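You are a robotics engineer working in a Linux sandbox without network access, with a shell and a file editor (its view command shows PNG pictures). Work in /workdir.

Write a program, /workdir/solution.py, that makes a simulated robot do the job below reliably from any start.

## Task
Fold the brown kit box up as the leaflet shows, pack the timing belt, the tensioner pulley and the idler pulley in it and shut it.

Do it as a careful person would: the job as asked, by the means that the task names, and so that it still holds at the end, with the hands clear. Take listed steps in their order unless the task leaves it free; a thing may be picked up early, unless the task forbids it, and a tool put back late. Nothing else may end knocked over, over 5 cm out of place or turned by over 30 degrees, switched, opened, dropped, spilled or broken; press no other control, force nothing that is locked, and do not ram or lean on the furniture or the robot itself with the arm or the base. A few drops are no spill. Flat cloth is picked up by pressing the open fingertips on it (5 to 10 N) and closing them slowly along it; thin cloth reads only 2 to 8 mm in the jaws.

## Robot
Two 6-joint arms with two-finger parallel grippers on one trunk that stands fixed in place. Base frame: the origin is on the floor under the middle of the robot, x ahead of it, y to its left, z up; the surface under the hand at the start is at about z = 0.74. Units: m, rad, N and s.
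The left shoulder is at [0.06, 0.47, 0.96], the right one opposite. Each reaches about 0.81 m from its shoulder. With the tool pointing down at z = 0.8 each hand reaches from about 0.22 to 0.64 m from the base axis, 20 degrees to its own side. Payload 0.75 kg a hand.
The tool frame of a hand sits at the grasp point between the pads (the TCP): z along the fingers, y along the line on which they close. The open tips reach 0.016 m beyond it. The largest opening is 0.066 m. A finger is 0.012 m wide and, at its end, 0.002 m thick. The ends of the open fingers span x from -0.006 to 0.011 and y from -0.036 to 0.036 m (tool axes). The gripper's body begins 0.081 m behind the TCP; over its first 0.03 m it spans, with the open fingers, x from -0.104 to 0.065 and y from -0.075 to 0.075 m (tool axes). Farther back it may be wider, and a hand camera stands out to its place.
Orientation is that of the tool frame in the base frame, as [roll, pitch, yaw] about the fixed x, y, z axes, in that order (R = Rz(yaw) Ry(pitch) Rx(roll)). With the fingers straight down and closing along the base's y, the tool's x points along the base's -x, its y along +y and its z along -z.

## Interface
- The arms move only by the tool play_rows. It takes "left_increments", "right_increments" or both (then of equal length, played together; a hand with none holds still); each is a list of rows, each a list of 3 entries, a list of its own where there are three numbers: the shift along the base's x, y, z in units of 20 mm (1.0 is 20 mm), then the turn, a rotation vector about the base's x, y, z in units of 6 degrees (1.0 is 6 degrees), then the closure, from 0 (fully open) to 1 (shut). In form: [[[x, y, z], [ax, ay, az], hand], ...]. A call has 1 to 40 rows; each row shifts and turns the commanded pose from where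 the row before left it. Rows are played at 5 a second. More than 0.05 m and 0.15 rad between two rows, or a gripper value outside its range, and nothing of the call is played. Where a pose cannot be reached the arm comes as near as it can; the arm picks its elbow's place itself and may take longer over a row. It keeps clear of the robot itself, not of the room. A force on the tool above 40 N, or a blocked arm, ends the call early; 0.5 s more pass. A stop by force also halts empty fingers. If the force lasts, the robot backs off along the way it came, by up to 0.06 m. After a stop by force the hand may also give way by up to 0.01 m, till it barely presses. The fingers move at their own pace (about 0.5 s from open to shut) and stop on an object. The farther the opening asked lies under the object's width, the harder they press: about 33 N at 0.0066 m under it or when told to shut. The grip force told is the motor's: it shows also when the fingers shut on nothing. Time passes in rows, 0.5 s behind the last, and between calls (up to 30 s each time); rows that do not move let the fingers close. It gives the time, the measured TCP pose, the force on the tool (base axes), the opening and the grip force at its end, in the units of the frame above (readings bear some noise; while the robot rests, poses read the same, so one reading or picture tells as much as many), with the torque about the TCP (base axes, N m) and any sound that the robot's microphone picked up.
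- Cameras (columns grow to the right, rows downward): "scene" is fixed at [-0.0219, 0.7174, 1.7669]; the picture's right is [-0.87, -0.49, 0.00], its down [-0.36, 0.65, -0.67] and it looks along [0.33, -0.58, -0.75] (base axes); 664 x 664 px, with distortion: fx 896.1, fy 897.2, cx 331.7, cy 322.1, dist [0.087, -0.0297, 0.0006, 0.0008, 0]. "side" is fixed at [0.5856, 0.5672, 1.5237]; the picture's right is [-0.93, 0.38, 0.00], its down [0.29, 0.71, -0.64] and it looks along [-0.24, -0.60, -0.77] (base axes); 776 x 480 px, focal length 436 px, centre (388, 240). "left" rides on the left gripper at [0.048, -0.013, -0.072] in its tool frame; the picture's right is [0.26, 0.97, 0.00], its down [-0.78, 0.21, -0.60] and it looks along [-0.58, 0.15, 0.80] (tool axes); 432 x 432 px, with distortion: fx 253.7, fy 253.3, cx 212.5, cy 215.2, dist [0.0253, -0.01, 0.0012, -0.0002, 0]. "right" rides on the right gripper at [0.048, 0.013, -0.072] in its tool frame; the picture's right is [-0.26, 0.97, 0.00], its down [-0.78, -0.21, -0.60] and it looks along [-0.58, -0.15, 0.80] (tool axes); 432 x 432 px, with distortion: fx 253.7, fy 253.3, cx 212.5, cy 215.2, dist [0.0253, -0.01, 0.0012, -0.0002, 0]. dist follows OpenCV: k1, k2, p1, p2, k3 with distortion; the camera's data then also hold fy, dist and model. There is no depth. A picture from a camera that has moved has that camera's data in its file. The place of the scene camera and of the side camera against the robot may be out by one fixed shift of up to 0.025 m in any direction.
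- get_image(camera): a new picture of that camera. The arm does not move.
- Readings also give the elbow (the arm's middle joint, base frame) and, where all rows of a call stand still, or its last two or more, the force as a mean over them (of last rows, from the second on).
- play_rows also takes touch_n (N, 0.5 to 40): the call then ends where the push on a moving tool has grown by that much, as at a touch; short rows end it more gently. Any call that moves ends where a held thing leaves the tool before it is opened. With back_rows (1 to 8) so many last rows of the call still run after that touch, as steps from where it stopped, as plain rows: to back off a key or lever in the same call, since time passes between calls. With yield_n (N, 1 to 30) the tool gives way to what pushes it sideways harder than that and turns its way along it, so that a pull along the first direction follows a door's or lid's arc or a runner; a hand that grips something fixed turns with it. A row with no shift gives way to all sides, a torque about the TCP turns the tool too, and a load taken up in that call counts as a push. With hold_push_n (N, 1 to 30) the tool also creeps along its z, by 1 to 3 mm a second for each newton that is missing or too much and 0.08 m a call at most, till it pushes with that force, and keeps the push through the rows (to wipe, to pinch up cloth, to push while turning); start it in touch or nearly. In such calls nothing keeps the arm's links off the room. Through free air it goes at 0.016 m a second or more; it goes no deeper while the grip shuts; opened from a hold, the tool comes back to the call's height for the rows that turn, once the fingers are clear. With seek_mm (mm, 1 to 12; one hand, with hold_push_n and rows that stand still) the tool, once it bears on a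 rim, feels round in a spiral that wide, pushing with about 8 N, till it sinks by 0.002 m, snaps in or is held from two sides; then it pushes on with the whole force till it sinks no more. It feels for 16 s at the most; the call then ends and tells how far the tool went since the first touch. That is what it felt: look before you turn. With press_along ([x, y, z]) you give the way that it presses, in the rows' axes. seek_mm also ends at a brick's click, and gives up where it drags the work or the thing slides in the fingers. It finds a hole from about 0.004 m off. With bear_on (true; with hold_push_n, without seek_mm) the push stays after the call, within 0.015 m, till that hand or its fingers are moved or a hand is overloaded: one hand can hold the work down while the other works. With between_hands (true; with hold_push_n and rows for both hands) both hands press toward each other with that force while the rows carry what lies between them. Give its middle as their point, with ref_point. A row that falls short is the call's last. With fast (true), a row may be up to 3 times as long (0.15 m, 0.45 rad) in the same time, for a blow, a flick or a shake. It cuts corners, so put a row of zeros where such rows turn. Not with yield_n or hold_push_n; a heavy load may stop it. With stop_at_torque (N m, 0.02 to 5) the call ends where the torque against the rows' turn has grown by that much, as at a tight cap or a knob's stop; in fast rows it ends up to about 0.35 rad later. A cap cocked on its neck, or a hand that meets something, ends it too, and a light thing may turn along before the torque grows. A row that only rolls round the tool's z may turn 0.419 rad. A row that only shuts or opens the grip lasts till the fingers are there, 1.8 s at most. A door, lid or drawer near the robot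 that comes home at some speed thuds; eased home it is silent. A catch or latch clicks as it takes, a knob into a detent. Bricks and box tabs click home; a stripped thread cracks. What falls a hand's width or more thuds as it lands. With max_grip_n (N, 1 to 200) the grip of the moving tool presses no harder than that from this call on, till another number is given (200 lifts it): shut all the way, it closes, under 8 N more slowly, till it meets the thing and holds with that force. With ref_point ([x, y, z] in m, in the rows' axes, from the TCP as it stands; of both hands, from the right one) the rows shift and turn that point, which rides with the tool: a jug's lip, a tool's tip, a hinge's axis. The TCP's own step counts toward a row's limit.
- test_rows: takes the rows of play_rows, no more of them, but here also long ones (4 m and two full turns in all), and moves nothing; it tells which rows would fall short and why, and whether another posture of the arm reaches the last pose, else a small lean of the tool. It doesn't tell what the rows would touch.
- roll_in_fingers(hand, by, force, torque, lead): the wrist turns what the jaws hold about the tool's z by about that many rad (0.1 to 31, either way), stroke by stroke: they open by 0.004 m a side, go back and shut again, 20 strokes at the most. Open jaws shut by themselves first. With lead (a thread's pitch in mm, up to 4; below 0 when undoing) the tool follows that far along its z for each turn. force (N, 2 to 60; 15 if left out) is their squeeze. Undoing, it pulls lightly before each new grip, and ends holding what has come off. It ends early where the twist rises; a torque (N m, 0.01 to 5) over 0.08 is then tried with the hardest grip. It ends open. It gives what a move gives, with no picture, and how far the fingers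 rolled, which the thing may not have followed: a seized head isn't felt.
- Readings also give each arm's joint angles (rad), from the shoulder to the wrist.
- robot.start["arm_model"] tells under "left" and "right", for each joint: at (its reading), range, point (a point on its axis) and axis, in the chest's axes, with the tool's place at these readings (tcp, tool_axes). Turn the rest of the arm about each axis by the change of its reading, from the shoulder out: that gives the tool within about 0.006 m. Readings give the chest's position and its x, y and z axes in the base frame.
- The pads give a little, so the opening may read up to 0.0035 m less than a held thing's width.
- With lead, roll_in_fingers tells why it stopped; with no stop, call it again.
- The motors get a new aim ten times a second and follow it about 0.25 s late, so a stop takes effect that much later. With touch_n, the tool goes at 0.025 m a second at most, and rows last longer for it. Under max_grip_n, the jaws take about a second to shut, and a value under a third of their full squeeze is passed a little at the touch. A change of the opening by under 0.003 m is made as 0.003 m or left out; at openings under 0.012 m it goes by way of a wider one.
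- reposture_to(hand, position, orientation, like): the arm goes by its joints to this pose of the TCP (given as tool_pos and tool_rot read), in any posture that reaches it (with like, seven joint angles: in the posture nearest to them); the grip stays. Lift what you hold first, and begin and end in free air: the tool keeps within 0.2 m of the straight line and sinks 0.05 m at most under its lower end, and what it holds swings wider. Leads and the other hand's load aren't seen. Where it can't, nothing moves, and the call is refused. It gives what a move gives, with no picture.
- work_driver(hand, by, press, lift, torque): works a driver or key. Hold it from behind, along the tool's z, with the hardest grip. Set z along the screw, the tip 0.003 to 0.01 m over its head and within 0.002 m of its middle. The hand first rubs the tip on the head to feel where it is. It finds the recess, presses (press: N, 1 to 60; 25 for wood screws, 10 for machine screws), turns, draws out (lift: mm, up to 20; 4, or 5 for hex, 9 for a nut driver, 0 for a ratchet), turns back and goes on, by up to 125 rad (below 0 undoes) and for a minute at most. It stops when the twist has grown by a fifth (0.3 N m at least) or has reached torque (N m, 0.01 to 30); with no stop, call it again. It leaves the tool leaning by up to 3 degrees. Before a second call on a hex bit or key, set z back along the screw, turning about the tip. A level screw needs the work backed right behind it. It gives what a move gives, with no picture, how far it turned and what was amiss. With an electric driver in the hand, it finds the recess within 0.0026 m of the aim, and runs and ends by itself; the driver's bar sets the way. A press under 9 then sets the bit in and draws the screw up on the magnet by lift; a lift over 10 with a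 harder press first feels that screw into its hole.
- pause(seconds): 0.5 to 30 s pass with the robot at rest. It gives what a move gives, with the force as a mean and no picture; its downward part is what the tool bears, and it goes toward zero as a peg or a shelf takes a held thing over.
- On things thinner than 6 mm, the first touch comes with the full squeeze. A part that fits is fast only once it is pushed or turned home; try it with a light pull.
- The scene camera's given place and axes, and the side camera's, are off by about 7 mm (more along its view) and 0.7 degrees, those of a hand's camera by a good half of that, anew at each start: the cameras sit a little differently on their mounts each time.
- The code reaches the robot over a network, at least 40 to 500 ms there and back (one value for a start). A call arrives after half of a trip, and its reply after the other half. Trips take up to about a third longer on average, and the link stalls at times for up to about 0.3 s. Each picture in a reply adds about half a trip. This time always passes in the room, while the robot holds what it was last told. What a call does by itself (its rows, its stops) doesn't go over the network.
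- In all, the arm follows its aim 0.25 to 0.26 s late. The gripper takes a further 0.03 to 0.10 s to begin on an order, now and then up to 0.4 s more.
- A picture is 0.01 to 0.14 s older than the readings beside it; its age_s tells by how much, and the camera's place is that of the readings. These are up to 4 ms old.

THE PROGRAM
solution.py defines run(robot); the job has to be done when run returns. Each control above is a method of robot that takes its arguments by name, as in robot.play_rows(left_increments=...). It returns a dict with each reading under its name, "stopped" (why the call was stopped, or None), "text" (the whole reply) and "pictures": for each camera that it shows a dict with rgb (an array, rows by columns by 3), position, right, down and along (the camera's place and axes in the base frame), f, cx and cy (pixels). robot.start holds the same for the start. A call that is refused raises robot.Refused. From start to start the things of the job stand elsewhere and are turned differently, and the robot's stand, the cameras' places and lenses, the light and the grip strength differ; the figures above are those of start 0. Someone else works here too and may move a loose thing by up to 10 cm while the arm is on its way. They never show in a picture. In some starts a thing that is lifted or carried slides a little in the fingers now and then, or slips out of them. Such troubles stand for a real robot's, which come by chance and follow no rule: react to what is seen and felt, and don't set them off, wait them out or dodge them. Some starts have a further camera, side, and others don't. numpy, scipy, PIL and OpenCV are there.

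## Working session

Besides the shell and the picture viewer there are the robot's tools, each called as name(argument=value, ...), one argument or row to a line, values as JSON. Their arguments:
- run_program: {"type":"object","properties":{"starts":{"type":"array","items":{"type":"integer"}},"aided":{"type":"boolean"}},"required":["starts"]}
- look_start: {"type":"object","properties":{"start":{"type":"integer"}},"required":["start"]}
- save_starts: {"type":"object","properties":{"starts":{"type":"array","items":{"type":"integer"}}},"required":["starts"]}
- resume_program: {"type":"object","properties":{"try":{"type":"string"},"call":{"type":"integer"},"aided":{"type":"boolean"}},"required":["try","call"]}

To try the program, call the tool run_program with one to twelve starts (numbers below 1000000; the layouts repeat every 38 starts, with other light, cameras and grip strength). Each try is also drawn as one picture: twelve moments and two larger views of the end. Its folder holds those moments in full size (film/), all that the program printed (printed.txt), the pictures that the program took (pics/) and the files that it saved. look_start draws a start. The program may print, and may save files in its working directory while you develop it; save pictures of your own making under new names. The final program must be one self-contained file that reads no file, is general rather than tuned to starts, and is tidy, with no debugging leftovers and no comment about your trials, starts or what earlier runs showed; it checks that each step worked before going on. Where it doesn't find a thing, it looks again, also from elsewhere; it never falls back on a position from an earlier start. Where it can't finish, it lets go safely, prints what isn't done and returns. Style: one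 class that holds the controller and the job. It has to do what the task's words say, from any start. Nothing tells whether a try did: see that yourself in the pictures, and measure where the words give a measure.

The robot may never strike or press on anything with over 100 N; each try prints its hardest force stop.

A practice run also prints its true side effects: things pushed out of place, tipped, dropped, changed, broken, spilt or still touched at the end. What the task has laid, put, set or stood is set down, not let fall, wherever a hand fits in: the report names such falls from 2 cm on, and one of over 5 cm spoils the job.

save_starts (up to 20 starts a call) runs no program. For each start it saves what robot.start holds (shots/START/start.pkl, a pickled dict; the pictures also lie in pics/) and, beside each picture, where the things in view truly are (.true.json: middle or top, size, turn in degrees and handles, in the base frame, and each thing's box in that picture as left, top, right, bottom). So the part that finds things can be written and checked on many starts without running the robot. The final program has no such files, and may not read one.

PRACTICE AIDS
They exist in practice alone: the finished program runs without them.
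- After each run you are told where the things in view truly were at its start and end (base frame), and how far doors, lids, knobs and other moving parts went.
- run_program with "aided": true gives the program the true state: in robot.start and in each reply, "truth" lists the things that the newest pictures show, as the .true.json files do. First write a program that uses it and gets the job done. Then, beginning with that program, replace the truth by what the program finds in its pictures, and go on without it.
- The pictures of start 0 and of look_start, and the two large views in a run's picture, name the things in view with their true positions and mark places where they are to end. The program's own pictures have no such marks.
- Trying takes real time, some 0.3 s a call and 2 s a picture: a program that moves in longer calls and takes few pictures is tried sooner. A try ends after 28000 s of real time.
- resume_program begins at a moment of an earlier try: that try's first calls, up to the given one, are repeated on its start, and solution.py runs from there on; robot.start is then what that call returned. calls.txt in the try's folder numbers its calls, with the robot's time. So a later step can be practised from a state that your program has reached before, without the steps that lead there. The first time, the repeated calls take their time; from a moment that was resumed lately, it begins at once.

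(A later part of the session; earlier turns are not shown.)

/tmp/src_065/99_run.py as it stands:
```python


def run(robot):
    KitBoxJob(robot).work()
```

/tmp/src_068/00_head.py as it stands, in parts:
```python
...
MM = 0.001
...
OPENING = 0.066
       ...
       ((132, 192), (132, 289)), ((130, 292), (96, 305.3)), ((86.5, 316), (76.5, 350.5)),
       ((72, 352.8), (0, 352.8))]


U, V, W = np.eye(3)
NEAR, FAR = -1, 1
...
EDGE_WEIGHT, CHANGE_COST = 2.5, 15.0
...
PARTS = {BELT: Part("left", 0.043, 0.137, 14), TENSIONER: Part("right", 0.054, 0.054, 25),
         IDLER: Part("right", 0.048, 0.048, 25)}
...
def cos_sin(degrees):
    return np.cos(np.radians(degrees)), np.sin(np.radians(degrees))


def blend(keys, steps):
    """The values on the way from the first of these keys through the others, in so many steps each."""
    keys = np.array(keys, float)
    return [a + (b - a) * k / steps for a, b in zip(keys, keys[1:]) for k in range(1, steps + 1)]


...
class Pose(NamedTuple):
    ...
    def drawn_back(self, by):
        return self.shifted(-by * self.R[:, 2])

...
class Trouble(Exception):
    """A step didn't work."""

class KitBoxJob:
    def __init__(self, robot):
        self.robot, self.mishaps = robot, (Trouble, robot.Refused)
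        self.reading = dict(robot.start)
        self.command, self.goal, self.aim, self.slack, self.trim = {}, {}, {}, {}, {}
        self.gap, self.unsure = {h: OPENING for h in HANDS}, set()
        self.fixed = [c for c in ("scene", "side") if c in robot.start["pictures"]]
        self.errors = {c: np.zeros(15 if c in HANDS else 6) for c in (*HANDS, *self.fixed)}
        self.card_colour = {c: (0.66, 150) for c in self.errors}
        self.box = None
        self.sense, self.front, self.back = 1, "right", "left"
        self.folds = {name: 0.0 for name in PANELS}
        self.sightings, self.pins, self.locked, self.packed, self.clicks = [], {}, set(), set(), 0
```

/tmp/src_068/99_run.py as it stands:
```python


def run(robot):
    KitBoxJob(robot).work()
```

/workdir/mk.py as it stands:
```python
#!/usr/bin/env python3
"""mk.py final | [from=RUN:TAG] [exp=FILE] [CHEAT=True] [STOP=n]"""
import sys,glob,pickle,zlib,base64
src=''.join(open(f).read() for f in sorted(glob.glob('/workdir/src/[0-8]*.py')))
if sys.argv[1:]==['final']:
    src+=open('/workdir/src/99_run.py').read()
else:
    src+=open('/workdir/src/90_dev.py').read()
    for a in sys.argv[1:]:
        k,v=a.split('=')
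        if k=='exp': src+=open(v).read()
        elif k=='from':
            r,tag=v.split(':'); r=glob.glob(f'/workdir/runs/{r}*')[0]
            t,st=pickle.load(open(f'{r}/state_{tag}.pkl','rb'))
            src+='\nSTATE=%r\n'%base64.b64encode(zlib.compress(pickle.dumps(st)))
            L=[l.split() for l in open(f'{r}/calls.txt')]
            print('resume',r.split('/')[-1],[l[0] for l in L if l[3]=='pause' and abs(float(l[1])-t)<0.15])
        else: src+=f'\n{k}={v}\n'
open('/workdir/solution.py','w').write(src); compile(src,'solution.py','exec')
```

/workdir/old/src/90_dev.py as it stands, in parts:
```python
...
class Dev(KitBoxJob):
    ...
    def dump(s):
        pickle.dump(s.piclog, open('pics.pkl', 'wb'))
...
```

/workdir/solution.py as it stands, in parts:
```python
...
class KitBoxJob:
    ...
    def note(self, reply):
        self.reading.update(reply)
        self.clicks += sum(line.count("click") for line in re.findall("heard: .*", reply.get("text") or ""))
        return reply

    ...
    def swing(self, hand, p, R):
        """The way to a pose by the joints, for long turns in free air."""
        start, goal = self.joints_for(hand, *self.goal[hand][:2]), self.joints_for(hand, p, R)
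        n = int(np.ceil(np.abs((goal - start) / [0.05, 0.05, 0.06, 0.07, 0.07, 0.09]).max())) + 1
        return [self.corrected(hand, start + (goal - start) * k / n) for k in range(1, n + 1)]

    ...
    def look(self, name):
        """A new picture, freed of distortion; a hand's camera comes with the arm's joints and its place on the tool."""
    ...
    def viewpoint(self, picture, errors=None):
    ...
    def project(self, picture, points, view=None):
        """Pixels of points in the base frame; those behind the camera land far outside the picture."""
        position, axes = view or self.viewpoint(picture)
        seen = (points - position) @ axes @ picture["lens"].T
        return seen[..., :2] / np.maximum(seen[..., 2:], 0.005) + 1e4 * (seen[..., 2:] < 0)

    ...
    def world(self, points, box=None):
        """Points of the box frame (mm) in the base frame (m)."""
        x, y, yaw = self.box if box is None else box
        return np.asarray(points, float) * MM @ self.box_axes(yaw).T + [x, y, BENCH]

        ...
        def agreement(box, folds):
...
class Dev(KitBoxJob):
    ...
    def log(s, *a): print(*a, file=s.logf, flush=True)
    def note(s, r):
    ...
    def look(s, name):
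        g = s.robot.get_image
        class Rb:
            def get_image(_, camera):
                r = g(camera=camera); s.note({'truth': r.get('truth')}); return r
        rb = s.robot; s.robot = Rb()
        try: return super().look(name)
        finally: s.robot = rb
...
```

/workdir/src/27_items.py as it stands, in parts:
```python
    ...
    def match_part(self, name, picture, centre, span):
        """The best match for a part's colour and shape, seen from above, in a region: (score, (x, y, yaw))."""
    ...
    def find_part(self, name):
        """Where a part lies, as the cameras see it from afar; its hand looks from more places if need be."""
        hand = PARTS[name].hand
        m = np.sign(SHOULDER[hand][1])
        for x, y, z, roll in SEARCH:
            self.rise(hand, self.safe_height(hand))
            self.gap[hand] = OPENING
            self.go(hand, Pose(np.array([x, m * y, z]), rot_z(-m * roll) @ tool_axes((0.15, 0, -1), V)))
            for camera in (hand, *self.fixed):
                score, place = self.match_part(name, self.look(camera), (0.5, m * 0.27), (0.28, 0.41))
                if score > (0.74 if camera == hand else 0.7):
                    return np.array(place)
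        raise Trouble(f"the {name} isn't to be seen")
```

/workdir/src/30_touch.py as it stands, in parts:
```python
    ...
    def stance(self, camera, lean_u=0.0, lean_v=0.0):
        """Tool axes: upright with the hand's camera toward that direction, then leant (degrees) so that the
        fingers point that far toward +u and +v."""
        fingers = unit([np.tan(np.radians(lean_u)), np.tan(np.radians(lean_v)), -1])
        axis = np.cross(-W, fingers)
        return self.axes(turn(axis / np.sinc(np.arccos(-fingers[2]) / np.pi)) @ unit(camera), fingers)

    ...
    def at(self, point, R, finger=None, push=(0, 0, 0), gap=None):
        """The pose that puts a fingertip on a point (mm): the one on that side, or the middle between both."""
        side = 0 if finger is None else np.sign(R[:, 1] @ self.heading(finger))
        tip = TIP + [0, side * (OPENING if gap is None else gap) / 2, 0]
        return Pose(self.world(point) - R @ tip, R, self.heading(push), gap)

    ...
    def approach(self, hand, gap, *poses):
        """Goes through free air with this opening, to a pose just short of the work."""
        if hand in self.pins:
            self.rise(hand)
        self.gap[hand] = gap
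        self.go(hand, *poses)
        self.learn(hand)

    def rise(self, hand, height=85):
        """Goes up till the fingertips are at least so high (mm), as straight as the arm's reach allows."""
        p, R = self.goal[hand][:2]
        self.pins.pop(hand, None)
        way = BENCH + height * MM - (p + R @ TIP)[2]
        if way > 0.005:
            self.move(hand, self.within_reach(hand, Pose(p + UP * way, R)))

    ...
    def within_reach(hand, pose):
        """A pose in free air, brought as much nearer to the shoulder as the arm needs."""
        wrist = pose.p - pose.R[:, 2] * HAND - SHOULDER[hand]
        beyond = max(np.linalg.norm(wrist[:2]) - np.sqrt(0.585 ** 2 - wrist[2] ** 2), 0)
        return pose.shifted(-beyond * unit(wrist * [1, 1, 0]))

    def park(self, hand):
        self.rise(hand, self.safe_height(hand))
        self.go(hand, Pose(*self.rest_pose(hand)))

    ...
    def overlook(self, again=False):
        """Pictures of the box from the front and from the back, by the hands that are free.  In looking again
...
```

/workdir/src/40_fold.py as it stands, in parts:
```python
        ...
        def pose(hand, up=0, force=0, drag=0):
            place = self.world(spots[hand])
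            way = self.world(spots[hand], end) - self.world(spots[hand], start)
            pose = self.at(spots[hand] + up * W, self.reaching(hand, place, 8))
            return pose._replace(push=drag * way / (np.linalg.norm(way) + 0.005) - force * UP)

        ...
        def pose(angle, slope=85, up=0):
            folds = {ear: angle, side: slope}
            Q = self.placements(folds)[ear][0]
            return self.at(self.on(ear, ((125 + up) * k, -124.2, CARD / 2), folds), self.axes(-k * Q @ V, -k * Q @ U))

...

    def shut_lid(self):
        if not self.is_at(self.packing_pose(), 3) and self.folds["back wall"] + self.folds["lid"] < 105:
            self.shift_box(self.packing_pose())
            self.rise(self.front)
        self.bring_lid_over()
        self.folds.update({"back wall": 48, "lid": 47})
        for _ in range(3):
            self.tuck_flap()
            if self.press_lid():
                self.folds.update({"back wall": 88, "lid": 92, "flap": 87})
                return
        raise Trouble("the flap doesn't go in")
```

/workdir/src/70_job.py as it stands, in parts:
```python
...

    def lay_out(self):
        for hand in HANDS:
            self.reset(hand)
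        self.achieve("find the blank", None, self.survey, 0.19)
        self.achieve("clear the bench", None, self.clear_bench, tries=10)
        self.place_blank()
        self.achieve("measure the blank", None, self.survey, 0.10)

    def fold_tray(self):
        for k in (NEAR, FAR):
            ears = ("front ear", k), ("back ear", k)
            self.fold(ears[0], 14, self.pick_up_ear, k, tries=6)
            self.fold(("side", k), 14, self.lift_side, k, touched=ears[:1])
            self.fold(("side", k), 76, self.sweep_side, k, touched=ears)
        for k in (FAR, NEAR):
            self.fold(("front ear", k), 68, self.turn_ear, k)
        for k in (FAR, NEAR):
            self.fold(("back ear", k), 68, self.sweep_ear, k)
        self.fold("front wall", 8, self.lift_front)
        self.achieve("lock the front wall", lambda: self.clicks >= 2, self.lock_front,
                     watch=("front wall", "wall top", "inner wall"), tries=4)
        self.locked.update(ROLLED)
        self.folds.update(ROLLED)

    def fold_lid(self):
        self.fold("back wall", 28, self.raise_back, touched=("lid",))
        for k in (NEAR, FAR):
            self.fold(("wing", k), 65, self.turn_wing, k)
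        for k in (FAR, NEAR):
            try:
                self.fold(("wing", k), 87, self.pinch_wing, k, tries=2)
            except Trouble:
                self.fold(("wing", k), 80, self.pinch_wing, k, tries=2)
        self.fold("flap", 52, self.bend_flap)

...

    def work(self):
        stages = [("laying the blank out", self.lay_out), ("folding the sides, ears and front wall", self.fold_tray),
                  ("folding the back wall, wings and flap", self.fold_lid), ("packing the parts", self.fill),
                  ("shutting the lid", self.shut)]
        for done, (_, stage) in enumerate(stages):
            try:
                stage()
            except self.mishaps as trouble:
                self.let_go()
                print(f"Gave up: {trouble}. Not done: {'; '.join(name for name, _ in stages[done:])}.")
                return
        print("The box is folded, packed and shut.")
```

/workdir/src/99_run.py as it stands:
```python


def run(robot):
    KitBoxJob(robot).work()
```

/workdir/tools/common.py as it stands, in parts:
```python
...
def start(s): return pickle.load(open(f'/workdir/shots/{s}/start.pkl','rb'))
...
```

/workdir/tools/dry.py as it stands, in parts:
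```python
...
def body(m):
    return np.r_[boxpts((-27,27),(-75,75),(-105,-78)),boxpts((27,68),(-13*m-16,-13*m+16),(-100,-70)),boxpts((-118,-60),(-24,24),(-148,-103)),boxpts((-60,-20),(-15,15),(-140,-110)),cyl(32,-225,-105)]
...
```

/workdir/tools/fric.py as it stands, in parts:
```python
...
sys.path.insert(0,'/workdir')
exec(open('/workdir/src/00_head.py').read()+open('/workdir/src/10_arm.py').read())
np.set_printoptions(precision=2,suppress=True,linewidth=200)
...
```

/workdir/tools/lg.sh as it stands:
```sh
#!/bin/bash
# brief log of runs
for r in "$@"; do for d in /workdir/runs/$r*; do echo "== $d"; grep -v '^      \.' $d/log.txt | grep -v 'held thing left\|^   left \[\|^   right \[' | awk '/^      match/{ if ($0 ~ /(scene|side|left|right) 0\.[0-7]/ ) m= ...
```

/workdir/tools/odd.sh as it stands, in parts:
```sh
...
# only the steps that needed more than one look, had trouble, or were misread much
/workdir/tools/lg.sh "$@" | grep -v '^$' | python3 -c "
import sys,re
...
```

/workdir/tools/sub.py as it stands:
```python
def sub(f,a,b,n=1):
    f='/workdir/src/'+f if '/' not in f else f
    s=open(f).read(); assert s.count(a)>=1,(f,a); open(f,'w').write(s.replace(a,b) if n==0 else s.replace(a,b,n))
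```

resume_program(
  try="078_start637",
  call=476,
  aided=true,
)

```text
start 637: the program ran to its end; ended at 1389 s after 199 calls; force stops 0; side effects: none; picture: runs/080_start637/film.png
truly, at the start (base frame, m): brown kit box middle [0.407, 0.063, 0.741], turned -168.0 degrees; timing belt middle [0.453, 0.44, 0.751], turned -13.0 degrees; brown kit box inside top [0.407, 0.061, 0.743], turned -168.0 degrees; tensioner pulley middle [0.506, -0.424, 0.751], turned -118.0 degrees; idler pulley middle [0.373, -0.327, 0.751], turned -103.0 degrees; brown kit box right lid wing middle [0.346, -0.185, 0.741], turned to 0.0 degrees (shut 90.0, open 0.0); brown kit box lid middle [0.454, -0.158, 0.741], turned to 0.0 degrees (shut 90.0, open 0.0); brown kit box lid flap middle [0.476, -0.262, 0.741], turned to 0.0 degrees (shut 90.0, open 0.0); brown kit box right back ear middle [0.313, -0.075, 0.741], turned to 0.0 degrees (shut 90.0, open 0.0); brown kit box back wall middle [0.431, -0.05, 0.741], turned to -0.0 degrees (shut 90.0, open 0.0); brown kit box right front ear middle [0.264, 0.152, 0.741], turned to -0.0 degrees (shut 90.0, open 0.0); brown kit box front wall middle [0.382, 0.176, 0.741], turned to -0.0 degrees (shut 90.0, open 0.0); brown kit box left lid wing middle [0.563, -0.138, 0.741], turned to 0.0 degrees (shut 90.0, open 0.0); brown kit box wall top middle [0.376, 0.203, 0.741], turned to -0.0 degrees (shut 90.0, open 0.0); brown kit box inner wall middle [0.371, 0.229, 0.741], turned to 0.0 degrees (shut 90.0, open 0.0); brown kit box right side middle [0.289, 0.038, 0.741], turned to 0.0 degrees (shut 90.0, open 0.0)
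truly, at the end (base frame, m): brown kit box middle [0.402, -0.007, 0.741], turned -178.0 degrees; timing belt middle [0.4, 0.016, 0.754], turned 1.0 degrees; brown kit box inside top [0.402, -0.008, 0.743], turned -178.0 degrees; tensioner pulley middle [0.361, -0.047, 0.754], turned -62.0 degrees; idler pulley middle [0.441, -0.042, 0.754], turned -47.0 degrees; brown kit box wall top middle [0.398, 0.082, 0.79], turned to 82.7 degrees (shut 90.0, open 0.0); brown kit box front wall middle [0.398, 0.085, 0.766], turned to 89.4 degrees (shut 90.0, open 0.0); brown kit box inner wall middle [0.398, 0.078, 0.767], turned to 96.4 degrees (shut 90.0, open 0.0); brown kit box lid flap middle [0.398, 0.073, 0.765], turned to 85.5 degrees (shut 90.0, open 0.0); brown kit box right front ear middle [0.331, 0.079, 0.766], turned to 89.6 degrees (shut 90.0, open 0.0); brown kit box left front ear middle [0.465, 0.084, 0.766], turned to 89.6 degrees (shut 90.0, open 0.0); brown kit box lid middle [0.402, -0.014, 0.787], turned to 94.2 degrees (shut 90.0, open 0.0); brown kit box right lid wing middle [0.311, -0.015, 0.768], turned to 92.4 degrees (shut 90.0, open 0.0); brown kit box right side middle [0.305, -0.011, 0.766], turned to 89.6 degrees (shut 90.0, open 0.0); brown kit box left lid wing middle [0.495, -0.007, 0.768], turned to 87.8 degrees (shut 90.0, open 0.0); brown kit box left side middle [0.498, -0.003, 0.766], turned to 89.6 degrees (shut 90.0, open 0.0)
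truly, parts that move: brown kit box right lid wing turns from 90 (shut) to 0 (open) degrees: 0 at the start, -0.4 to 156.1 on the way, 92.4 at the end; brown kit box lid turns from 90 (shut) to 0 (open) degrees: 0 at the start, -1.1 to 94.2 on the way, 94.2 at the end; brown kit box lid flap turns from 90 (shut) to 0 (open) degrees: 0 at the start, -3.6 to 112.1 on the way, 85.5 at the end; brown kit box right back ear turns from 90 (shut) to 0 (open) degrees: 0 at the start, -64 to 150.6 on the way, 89.4 at the end; brown kit box back wall turns from 90 (shut) to 0 (open) degrees: -0 at the start, -0.2 to 90.5 on the way, 87.5 at the end; brown kit box right front ear turns from 90 (shut) to 0 (open) degrees: -0 at the start, -64 to 139.5 on the way, 89.6 at the end; brown kit box front wall turns from 90 (shut) to 0 (open) degrees: -0 at the start, -0.2 to 90.6 on the way, 89.4 at the end; brown kit box left lid wing turns from 90 (shut) to 0 (open) degrees: 0 at the start, 0 to 147.2 on the way, 87.8 at the end
steps 7
```

```bash
cd /workdir && cp /tmp/sol_650.py solution.py
```

```text
(no output)
```

resume_program(
  try="078_start650",
  call=515,
  aided=true,
)

```text
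start 650: the program ran to its end; ended at 1537 s after 193 calls; force stops 0; side effects: none; picture: runs/081_start650/film.png
truly, at the start (base frame, m): brown kit box middle [0.396, -0.035, 0.741], turned -1.0 degrees; timing belt middle [0.674, 0.403, 0.751], turned -91.0 degrees; brown kit box inside top [0.396, -0.033, 0.743], turned -1.0 degrees; tensioner pulley middle [0.603, -0.294, 0.751], turned -123.0 degrees; idler pulley middle [0.453, -0.418, 0.751], turned -69.0 degrees; brown kit box left back ear middle [0.277, 0.082, 0.741], turned to 0.0 degrees (shut 90.0, open 0.0); brown kit box back wall middle [0.398, 0.081, 0.741], turned to -0.0 degrees (shut 90.0, open 0.0); brown kit box inner wall middle [0.393, -0.205, 0.741], turned to 0.0 degrees (shut 90.0, open 0.0); brown kit box left lid wing middle [0.289, 0.196, 0.741], turned to 0.0 degrees (shut 90.0, open 0.0); brown kit box wall top middle [0.393, -0.178, 0.741], turned to -0.0 degrees (shut 90.0, open 0.0); brown kit box lid middle [0.4, 0.191, 0.741], turned to 0.0 degrees (shut 90.0, open 0.0); brown kit box front wall middle [0.394, -0.151, 0.741], turned to -0.0 degrees (shut 90.0, open 0.0); brown kit box left front ear middle [0.273, -0.15, 0.741], turned to -0.0 degrees (shut 90.0, open 0.0); brown kit box left side middle [0.275, -0.033, 0.741], turned to 0.0 degrees (shut 90.0, open 0.0); brown kit box right back ear middle [0.518, 0.078, 0.741], turned to 0.0 degrees (shut 90.0, open 0.0); brown kit box right lid wing middle [0.51, 0.192, 0.741], turned to 0.0 degrees (shut 90.0, open 0.0)
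truly, at the end (base frame, m): brown kit box middle [0.393, -0.001, 0.741], turned -3.0 degrees; timing belt middle [0.394, 0.038, 0.754], turned -3.0 degrees; brown kit box inside top [0.393, 0.001, 0.743], turned -3.0 degrees; tensioner pulley middle [0.353, -0.029, 0.754], turned -60.0 degrees; idler pulley middle [0.431, -0.035, 0.754], turned 11.0 degrees; brown kit box wall top middle [0.388, -0.089, 0.79], turned to 81.1 degrees (shut 90.0, open 0.0); brown kit box front wall middle [0.388, -0.092, 0.766], turned to 89.5 degrees (shut 90.0, open 0.0); brown kit box inner wall middle [0.388, -0.085, 0.767], turned to 98.0 degrees (shut 90.0, open 0.0); brown kit box lid flap middle [0.388, -0.082, 0.768], turned to 89.5 degrees (shut 90.0, open 0.0); brown kit box left front ear middle [0.321, -0.085, 0.765], turned to 89.6 degrees (shut 90.0, open 0.0); brown kit box right front ear middle [0.456, -0.092, 0.766], turned to 89.6 degrees (shut 90.0, open 0.0); brown kit box lid middle [0.393, 0.004, 0.788], turned to 90.7 degrees (shut 90.0, open 0.0); brown kit box left lid wing middle [0.303, 0.006, 0.77], turned to 95.1 degrees (shut 90.0, open 0.0); brown kit box left side middle [0.296, 0.005, 0.766], turned to 90.2 degrees (shut 90.0, open 0.0); brown kit box right lid wing middle [0.485, -0.003, 0.77], turned to 90.1 degrees (shut 90.0, open 0.0); brown kit box right side middle [0.489, -0.006, 0.766], turned to 89.2 degrees (shut 90.0, open 0.0)
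truly, parts that move: brown kit box left back ear turns from 90 (shut) to 0 (open) degrees: 0 at the start, -75.6 to 146 on the way, 89.6 at the end; brown kit box back wall turns from 90 (shut) to 0 (open) degrees: -0 at the start, -0.7 to 90.5 on the way, 90 at the end; brown kit box inner wall turns from 90 (shut) to 0 (open) degrees: 0 at the start, 0 to 109.4 on the way, 98 at the end; brown kit box left lid wing turns from 90 (shut) to 0 (open) degrees: 0 at the start, 0 to 160.7 on the way, 95.1 at the end; brown kit box wall top turns from 90 (shut) to 0 (open) degrees: -0 at the start, -0 to 98.2 on the way, 81.1 at the end; brown kit box lid turns from 90 (shut) to 0 (open) degrees: 0 at the start, -1.1 to 90.7 on the way, 90.7 at the end; brown kit box front wall turns from 90 (shut) to 0 (open) degrees: -0 at the start, -0 to 90.6 on the way, 89.5 at the end; brown kit box left front ear turns from 90 (shut) to 0 (open) degrees: -0 at the start, -75.7 to 140.4 on the way, 89.6 at the end
steps 7
```

```bash
cd /workdir && tools/lg.sh 080 081 | tr -s ' ' | cut -c1-420
```

```text
== /workdir/runs/080_start637

1 shift_box [ 0.4 0.1 -3.1] t=1043 | seen [0 7 0] bw44(37) lid-2(6) wN98(92) [-1 -5
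2 <lambda> t=1068 | seen [0 0 0] bw44(37) lid-2(6) wN99(92) [-1 -4
3 shift_box [ 0.4 -0. -3.1] t=1095 | seen [-3 5 0] bw43(37) lid-2(6) wN98(92) [ 0 -5
4 pack timing belt t=1116 | seen [0 0 0] bw42(37) lid0(6) wN98(92) [ 0 -5
5 pack tensioner pulley t=1153 | seen [2 2 0] bw43(36) lid-2(6) wN98(92) [-2 -4 | low pulley:right:0.50 | seen [ 0 -2 0] bw39 lid3 [-2 -2 | seen [0 2 0] bw39 lid3 [-1 -2 | seen [0 0 0] bw39(36) lid2(6) [-1 -2
6 pack idler pulley t=1278 | low pulley:right:0.54 | seen [0 0 0] bw39 lid3 [-1 -2
7 shut_lid t=1316 | seen [ 0 -4 0] bw89 lid93 flap117(86) wF85 [-1 1
== /workdir/runs/081_start650

1 shift_box [ 0.4 -0.1 -0. ] t=1171 | seen [0 0 0] bw41(38) lid2(6) [-1 -1
2 <lambda> t=1197 | seen [0 0 0] [ 0 -1
3 shift_box [ 0.4 0. -0. ] t=1230 | seen [0 2 0] bw43(38) lid0(6) [-1 -1
4 pack timing belt t=1252 | seen [-1 -1 0] bw37 lid8 wF92 [-1 -1 | seen [0 0 0] bw38 lid6 [-1 -1 | seen [ 0 -2 0] bw41(37) lid2(6) [0 0 | seen [0 0 0] bw41(38) lid2(6) [1 0
5 pack tensioner pulley t=1388 | seen [0 0 0] bw39 lid4 [0 0
6 pack idler pulley t=1426 | seen [0 0 0] bw39 lid4 [0 0
7 shut_lid t=1462 | seen [ 0 -7 -1] bw90 lid91 flap67(90) wF84(90) [1 0
```

```bash
cd /workdir && ./mk.py final && python3 - <<'EOF'
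import re,ast
s=open('solution.py').read(); t=ast.parse(s)
names=[n.name for n in ast.walk(t) if isinstance(n,(ast.FunctionDef,ast.ClassDef))]+[x.id for n in t.body if isinstance(n,ast.Assign) for tg in n.targets for x in ast.walk(tg) if isinstance(x,ast.Name)]
for n in sorted(set(names)):
    c=len(re.findall(r'\b'+n+r'\b',s))
    if c<2: print('unused',n)
for a in sorted(set(re.findall(r'self\.(\w+)',s))):
    if a not in names and len(re.findall(r'self\.'+a+r'\b',s))<3: print('attr',a,len(re.findall(r'self\.'+a+r'\b',s)))
for f in ast.walk(t):
    if isinstance(f,ast.FunctionDef):
        st={x.id for x in ast.walk(f) if isinstance(x,ast.Name) and isinstance(x.ctx,ast.Store)}|{a.arg for a in f.args.args}
        ld={x.id for x in ast.walk(f) if isinstance(x,ast.Name) and isinstance(x.ctx,ast.Load)}
        if st-ld-{'_','self'}: print(f.name,st-ld-{'_','self'})
L=s.split('\n'); print(len(L),'lines;',sum(len(l)>120 for l in L),'over 120;',sum(len(l)>128 for l in L),'over 128; max',max(map(len,L)))
for i,l in enumerate(L):
    if len(l)>120: print(i+1,len(l),l.strip()[:200])
print([f.name for f in ast.walk(t) if isinstance(f,ast.FunctionDef) and not ast.get_docstring(f) and f.end_lineno-f.lineno>7])
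EOF
python3 -m pyflakes solution.py 2>&1 | head
```

```text
unused __init__
unused run
attr R 2
attr _replace 2
attr p 2
1533 lines; 33 over 120; 4 over 128; max 130
30 125 SEARCH = ((0.40, 0.40, 1.0, 0), (0.42, 0.48, 0.94, 1.4), (0.54, 0.35, 0.99, 0), (0.30, 0.38, 0.99, 0), (0.52, 0.52, 0.95, 0),
70 128 ("wing", "lid", (92, 226), (1, 0), [(92, 145), (105, 151), (118, 165), (132, 189), (132, 291.2), (92, 306.8)])):
238 126 self.note(self.robot.reposture_to(hand=hand, position=p.tolist(), like=list(self.robot.start[hand + "_joint angles"]),
356 127 position=np.array(shot["position"]), axes=np.column_stack([shot["right"], shot["down"], shot["along"]]))
359 122 picture.update(joints=self.joints(name), position=R.T @ (picture["position"] - p), axes=R.T @ picture["axes"])
467 121 """Where the card ends, within so many pixels of the rim: (points of the rim, their pixels, its normal there)."""
516 122 parts = np.split(np.arange(len(x)), np.cumsum([len(e) for e in self.errors.values()] + [3] * len(self.sightings)))
539 125 miss, *nudged = [((self.project(picture, self.world(points, y[:3]), self.viewpoint(picture, y[3:])) - pixels)
607 122 expected, unchanged = (np.r_[self.box, [folds[name] for name in names]] / units for folds in (self.folds, former))
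614 126 loose = [name for name in names if (name in watch + touched or abs(self.folds[name]) > 2) and name not in self.locked]
622 126 return agreement(x[:3] * units[:3], dict(zip(names, x[3:]))) - CHANGE_COST * np.log1p((change / doubt) ** 2).sum()
627 121 x = max([x] + [x + axes[name] * (angle - x @ axes[name]) for angle in range(-72, 125, 3)], key=score)
676 126 ring, rim = (0.2 * r + 0.8 * g)[window][np.abs(radius - 0.016) < 0.001], r[window][np.abs(radius - 0.022) < 0.001]
799 122 ways[hand] = self.swing(hand, *self.within_reach(hand, self.at(spot, self.stance(m * V, 0, -15 * m)))[:2])
814 125 self.move(hand, pose.drawn_back(0.012), self.within_reach(hand, pose.drawn_back(0.05))._replace(gap=OPENING),
837 126 """Drags the flat blank to its place with one fingertip of each hand; these go so many times as far, for they slip."""
863 122 """Presses a fingertip against a flat front ear's edge and raises that by friction, on an arc about its crease."""
892 130 self.move(hand, self.at((131 * k, -156, 6), R, -V), self.at((131 * k, -120, 7), R, -V), self.at(spot - 5 * normal, R, -V),
897 127 way = [self.at(spot, R).turned(self.rotation(V, -k * a), self.world((96.5 * k, 0, CARD / 2))) for a in range(5, 51, 5)]
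927 128 twist = [self.at(spot + 6 * cos_sin(a)[1] * out, turn(R[:, 2] * np.radians(-k * self.sense * a)) @ R, out + V, -5 * out)
978 125 """The inner finger behind the inner wall's edge, with the front wall at an angle and the rest rolled so far over."""
984 125 gap = np.clip((spot[1] + 93.1 + np.interp(over, (0, 30, 90, 115), (0, 7, 6, 0))) * MM / cos_sin(lean)[0], 0, OPENING)
1021 129 self.move(hand, start, *[self.at(self.on("front wall", (0, -127, 0), {"front wall": wall}), leant, -V, wall / 13 * V)
1036 122 self.move(hand, *[self.at((0, -88.3, 7), self.stance(-U, 0, a)) for a in blend([0, lean, lean, 0, 0], 3)])
1040 122 force = min(force + np.clip((35 - np.linalg.norm(self.reading[hand + "_contact_force"])) / 1.8, 0, 4), 38)
1133 127 self.approach(hand, OPENING, grip.drawn_back(0.075).shifted(0.05 * UP), grip.drawn_back(0.075), grip.drawn_back(0.035))
1170 125 return self.at(self.on("flap", (0, 330, CARD / 2), folds), self.axes(-U, -self.placements(folds)["flap"][0] @ V))
1206 123 keys = ((22, 0, 160, 0), (40, 5, 155, 0), (55, 15, 140, 0), (68, 22, 110, 0), (78, 30, 70, 3), (88, 45, 55, 3),
1211 126 way = [self.at(self.on("back wall", (0, 134, 0), {"back wall": wall}), self.stance(-U, 0, -54), V, -push * V, gap)
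1234 125 self.move_both(**{front: [pose(lid, *key) for key in keys], back: [self.lid_pose(74, 3 + push) for _, push in keys]})
1382 121 room = min([np.linalg.norm(spot[:2] - place[:2]) - 0.095 for other, place in places.items() if other != name]
1406 130 self.transfer(name, place, goal, self.heading(V if name == BELT else U), CARD * MM, 0.225 if hand == self.back else 0.075)
1512 130 self.achieve(f"pack the {name}", lambda: name in self.packed, self.pack, name, touched=("back wall", "lid"), tries=12)
['__init__', 'shut_lid', 'fold_tray', 'fold_lid', 'work', 'agreement']
python3.13: No module named pyflakes
```

```bash
cd /workdir && cp solution.py /tmp/before_wrap.py && python3 - <<'EOF'
import sys; sys.path.insert(0,'tools')
from sub import sub
H,A,C,T,I,O,F,P,J=['src/%s.py'%n for n in '00_head 10_arm 20_cam 25_track 27_items 30_touch 40_fold 50_pack 70_job'.split()]
sub(H,''', (0.30, 0.38, 0.99, 0), (0.52, 0.52, 0.95, 0),
          (0.40, 0.12, 1.02, 0))''',''', (0.30, 0.38, 0.99, 0),
          (0.52, 0.52, 0.95, 0), (0.40, 0.12, 1.02, 0))''')
sub(H,'''(92, 226), (1, 0), [(92, 145),''','''(92, 226), (1, 0),
                 [(92, 145),''')
sub(H,'''                 ((72, 352.8), (0, 352.8))]


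U, V'''[10:],'''                 ((72, 352.8), (0, 352.8))]

U, V'''[10:])
sub(A,'''        self.note(self.robot.reposture_to(hand=hand, position=p.tolist(), like=list(self.robot.start[hand + "_joint angles"]),
''','''        self.note(self.robot.reposture_to(hand=hand, position=p.tolist(),
                                          like=list(self.robot.start[hand + "_joint angles"]),
''')
sub(C,'''position=np.array(shot["position"]), axes=np.column_stack(''','''position=np.array(shot["position"]),
                       axes=np.column_stack(''')
sub(C,'''(picture["position"] - p), axes=R.T''','''(picture["position"] - p),
                           axes=R.T''')
sub(C,'''"""Where the card ends, within so many pixels of the rim: (points of the rim, their pixels, its normal there)."""''','''"""Where the card ends, within so many pixels of the rim: (points of the rim, their pixels, its normals)."""''')
sub(C,'''np.split(np.arange(len(x)), np.cumsum(''','''np.split(np.arange(len(x)),
                         np.cumsum(''')
sub(C,'''[((self.project(picture, self.world(points, y[:3]), self.viewpoint(picture, y[3:])) - pixels)
                                  * across).sum(1) for y in x[i] + np.eye(len(i) + 1, len(i), -1) * 1e-5]''','''[((self.project(picture, self.world(points, y[:3]), self.viewpoint(picture, y[3:]))
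                                   - pixels) * across).sum(1) for y in x[i] + np.eye(len(i) + 1, len(i), -1) * 1e-5]''')
sub(T,'''/ units for folds in (self.folds, former))''','''/ units
                               for folds in (self.folds, former))''')
sub(T,'''[name for name in names if (name in watch''','''[name for name in names
                 if (name in watch''')
sub(T,'''            return agreement(x[:3] * units[:3], dict(zip(names, x[3:]))) - CHANGE_COST * np.log1p((change / doubt) ** 2).sum()''','''            return (agreement(x[:3] * units[:3], dict(zip(names, x[3:])))
                    - CHANGE_COST * np.log1p((change / doubt) ** 2).sum())''')
sub(T,'''range(-72, 125, 3)], key=score)''','''range(-72, 125, 3)],
                            key=score)''')
sub(O,'''self.swing(hand, *self.within_reach(hand, self.at(spot, self.stance(m * V, 0, -15 * m)))[:2])''','''self.swing(hand, *self.within_reach(hand,
                                                                self.at(spot, self.stance(m * V, 0, -15 * m)))[:2])''')
sub(O,'''pose.drawn_back(0.012), self.within_reach(hand, pose.drawn_back(0.05))._replace(gap=OPENING),
                          step=0.012)''','''pose.drawn_back(0.012),
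                          self.within_reach(hand, pose.drawn_back(0.05))._replace(gap=OPENING), step=0.012)''')
sub(F,'''"""Drags the flat blank to its place with one fingertip of each hand; these go so many times as far, for they slip."""''','''"""Drags the flat blank to its place with both hands' fingertips, which slip and so go gain times as far."""''')
sub(F,'''"""Presses a fingertip against a flat front ear's edge and raises that by friction, on an arc about its crease."""''','''"""Presses a fingertip against a flat front ear's edge and raises it by friction, about its crease."""''')
sub(F,'''self.at((131 * k, -120, 7), R, -V), self.at(spot - 5 * normal, R, -V),
''','''self.at((131 * k, -120, 7), R, -V),
                  self.at(spot - 5 * normal, R, -V),
''')
sub(F,'''CARD / 2))) for a in range(5, 51, 5)]''','''CARD / 2)))
               for a in range(5, 51, 5)]''')
sub(F,'''@ R, out + V, -5 * out)
                 for a in''','''@ R,
                         out + V, -5 * out) for a in''')
sub(F,'''"""The inner finger behind the inner wall's edge, with the front wall at an angle and the rest rolled so far over."""''','''"""The inner finger behind the inner wall's edge; the front wall is at an angle, the rest so far over."""''')
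sub(F,'''* MM / cos_sin(lean)[0], 0, OPENING)''','''* MM / cos_sin(lean)[0],
                      0, OPENING)''')
sub(F,'''{"front wall": wall}), leant, -V, wall / 13 * V)
                                     for wall in''','''{"front wall": wall}),
                                             leant, -V, wall / 13 * V) for wall in''')
sub(F,'''self.stance(-U, 0, a)) for a in blend(''','''self.stance(-U, 0, a))
                                  for a in blend(''')
sub(F,'''grip.drawn_back(0.075), grip.drawn_back(0.035))''','''grip.drawn_back(0.075),
                      grip.drawn_back(0.035))''')
sub(F,'''CARD / 2), folds), self.axes(-U, -self''','''CARD / 2), folds),
                           self.axes(-U, -self''')
sub(F,''' (88, 45, 55, 3),
                    (90,''','''
                    (88, 45, 55, 3), (90,''')
sub(F,'''self.stance(-U, 0, -54), V, -push * V, gap)
                   for wall,''','''self.stance(-U, 0, -54),
                           V, -push * V, gap) for wall,''')
sub(F,'''for key in keys], back: [''','''for key in keys],
                          back: [''')
sub(P,'''- 0.095 for other, place in places.items() if other != name]
                       + [''','''- 0.095
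                        for other, place in places.items() if other != name]
                       + [''')
sub(P,'''CARD * MM, 0.225 if hand''','''CARD * MM,
                      0.225 if hand''')
sub(J,'''self.pack, name, touched=("back wall", "lid"), tries=12)''','''self.pack, name,
                         touched=("back wall", "lid"), tries=12)''')
EOF
./mk.py final && python3 - <<'EOF'
import ast
def d(f):
    t=ast.parse(open(f).read())
    for n in ast.walk(t):
        if isinstance(n,ast.FunctionDef) and ast.get_docstring(n): n.body=n.body[1:]
    return ast.dump(t)
print('same code:',d('/tmp/before_wrap.py')==d('/workdir/solution.py'))
import sys; sys.path.insert(0,'/workdir/tools')
from sub import sub
sub('src/27_items.py','''            ring, rim = (0.2 * r + 0.8 * g)[window][np.abs(radius - 0.016) < 0.001], r[window][np.abs(radius - 0.022) < 0.001]
''','''            ring = (0.2 * r + 0.8 * g)[window][np.abs(radius - 0.016) < 0.001]
            rim = r[window][np.abs(radius - 0.022) < 0.001]
''')
sub('src/40_fold.py','''                force = min(force + np.clip((35 - np.linalg.norm(self.reading[hand + "_contact_force"])) / 1.8, 0, 4), 38)
''','''                felt = np.linalg.norm(self.reading[hand + "_contact_force"])
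                force = min(force + np.clip((35 - felt) / 1.8, 0, 4), 38)
''')
sub('src/30_touch.py','''                ways[hand] = self.swing(hand, *self.within_reach(hand,
                                                                self.at(spot, self.stance(m * V, 0, -15 * m)))[:2])
''','''                view = self.within_reach(hand, self.at(spot, self.stance(m * V, 0, -15 * m)))
                ways[hand] = self.swing(hand, view.p, view.R)
''')
sub('src/27_items.py','''                    return np.array(place)
        raise Trouble(f"the {name} isn't to be seen")
''','''                    return np.array(place)
        if self.locked:
            score, place = self.match_part(name, self.look_inside(), self.box[:2], (0.08, 0.08))
            if score > 0.7:
                return np.array(place)
        raise Trouble(f"the {name} isn't to be seen")

    def look_inside(self):
        """A picture from above of the open box's floor, which its walls and lid hide from other places."""
        self.park(self.back)
        self.rise(self.front, 150)
        view = self.within_reach(self.front, self.at((0, -50, 170), self.stance(-V, 0, -10)))
        self.approach(self.front, OPENING, view)
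        return self.look(self.front)
''')
sub('src/70_job.py','''    def lay_out(self):
''','''    def lay_out(self):
        """Makes room on the bench, brings the blank within reach of both hands and calibrates them on it."""
''')
sub('src/70_job.py','''    def fold_tray(self):
''','''    def fold_tray(self):
        """The leaflet's steps 2 to 5: sides, ears, front wall, and the inner wall with its tabs."""
''')
sub('src/70_job.py','''    def fold_lid(self):
''','''    def fold_lid(self):
        """The leaflet's steps 6 and 7: back wall, wings and flap."""
''')
sub('src/70_job.py','''    def work(self):
''','''    def work(self):
        """Does the whole job, or lets go and tells what is left."""
''')
sub('src/40_fold.py','''    def shut_lid(self):
''','''    def shut_lid(self):
        """The leaflet's step 8: the lid comes down with its wings and flap inside the walls."""
''')
sub('src/00_head.py','''class KitBoxJob:
''','''class KitBoxJob:
    """The controller and the job.  It keeps a model of the box, its pose and its folds, from which it plans each
    step, and which it fits to new pictures after each step."""

''')
EOF
cat > /tmp/exp_inside.py <<'EOF'

_shut = KitBoxJob.shut
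def shut(s):
    p = s.look_inside(); cv2.imwrite('inside.png', p['rgb'][..., ::-1]); s.log('   inside')
    for name in PARTS: s.match_part(name, p, s.box[:2], (0.08, 0.08))
    s.overlook(); _shut(s)
KitBoxJob.shut = shut
EOF
./mk.py final; awk 'length>120' solution.py; ./mk.py exp=/tmp/exp_inside.py
```

```text
same code: True
```

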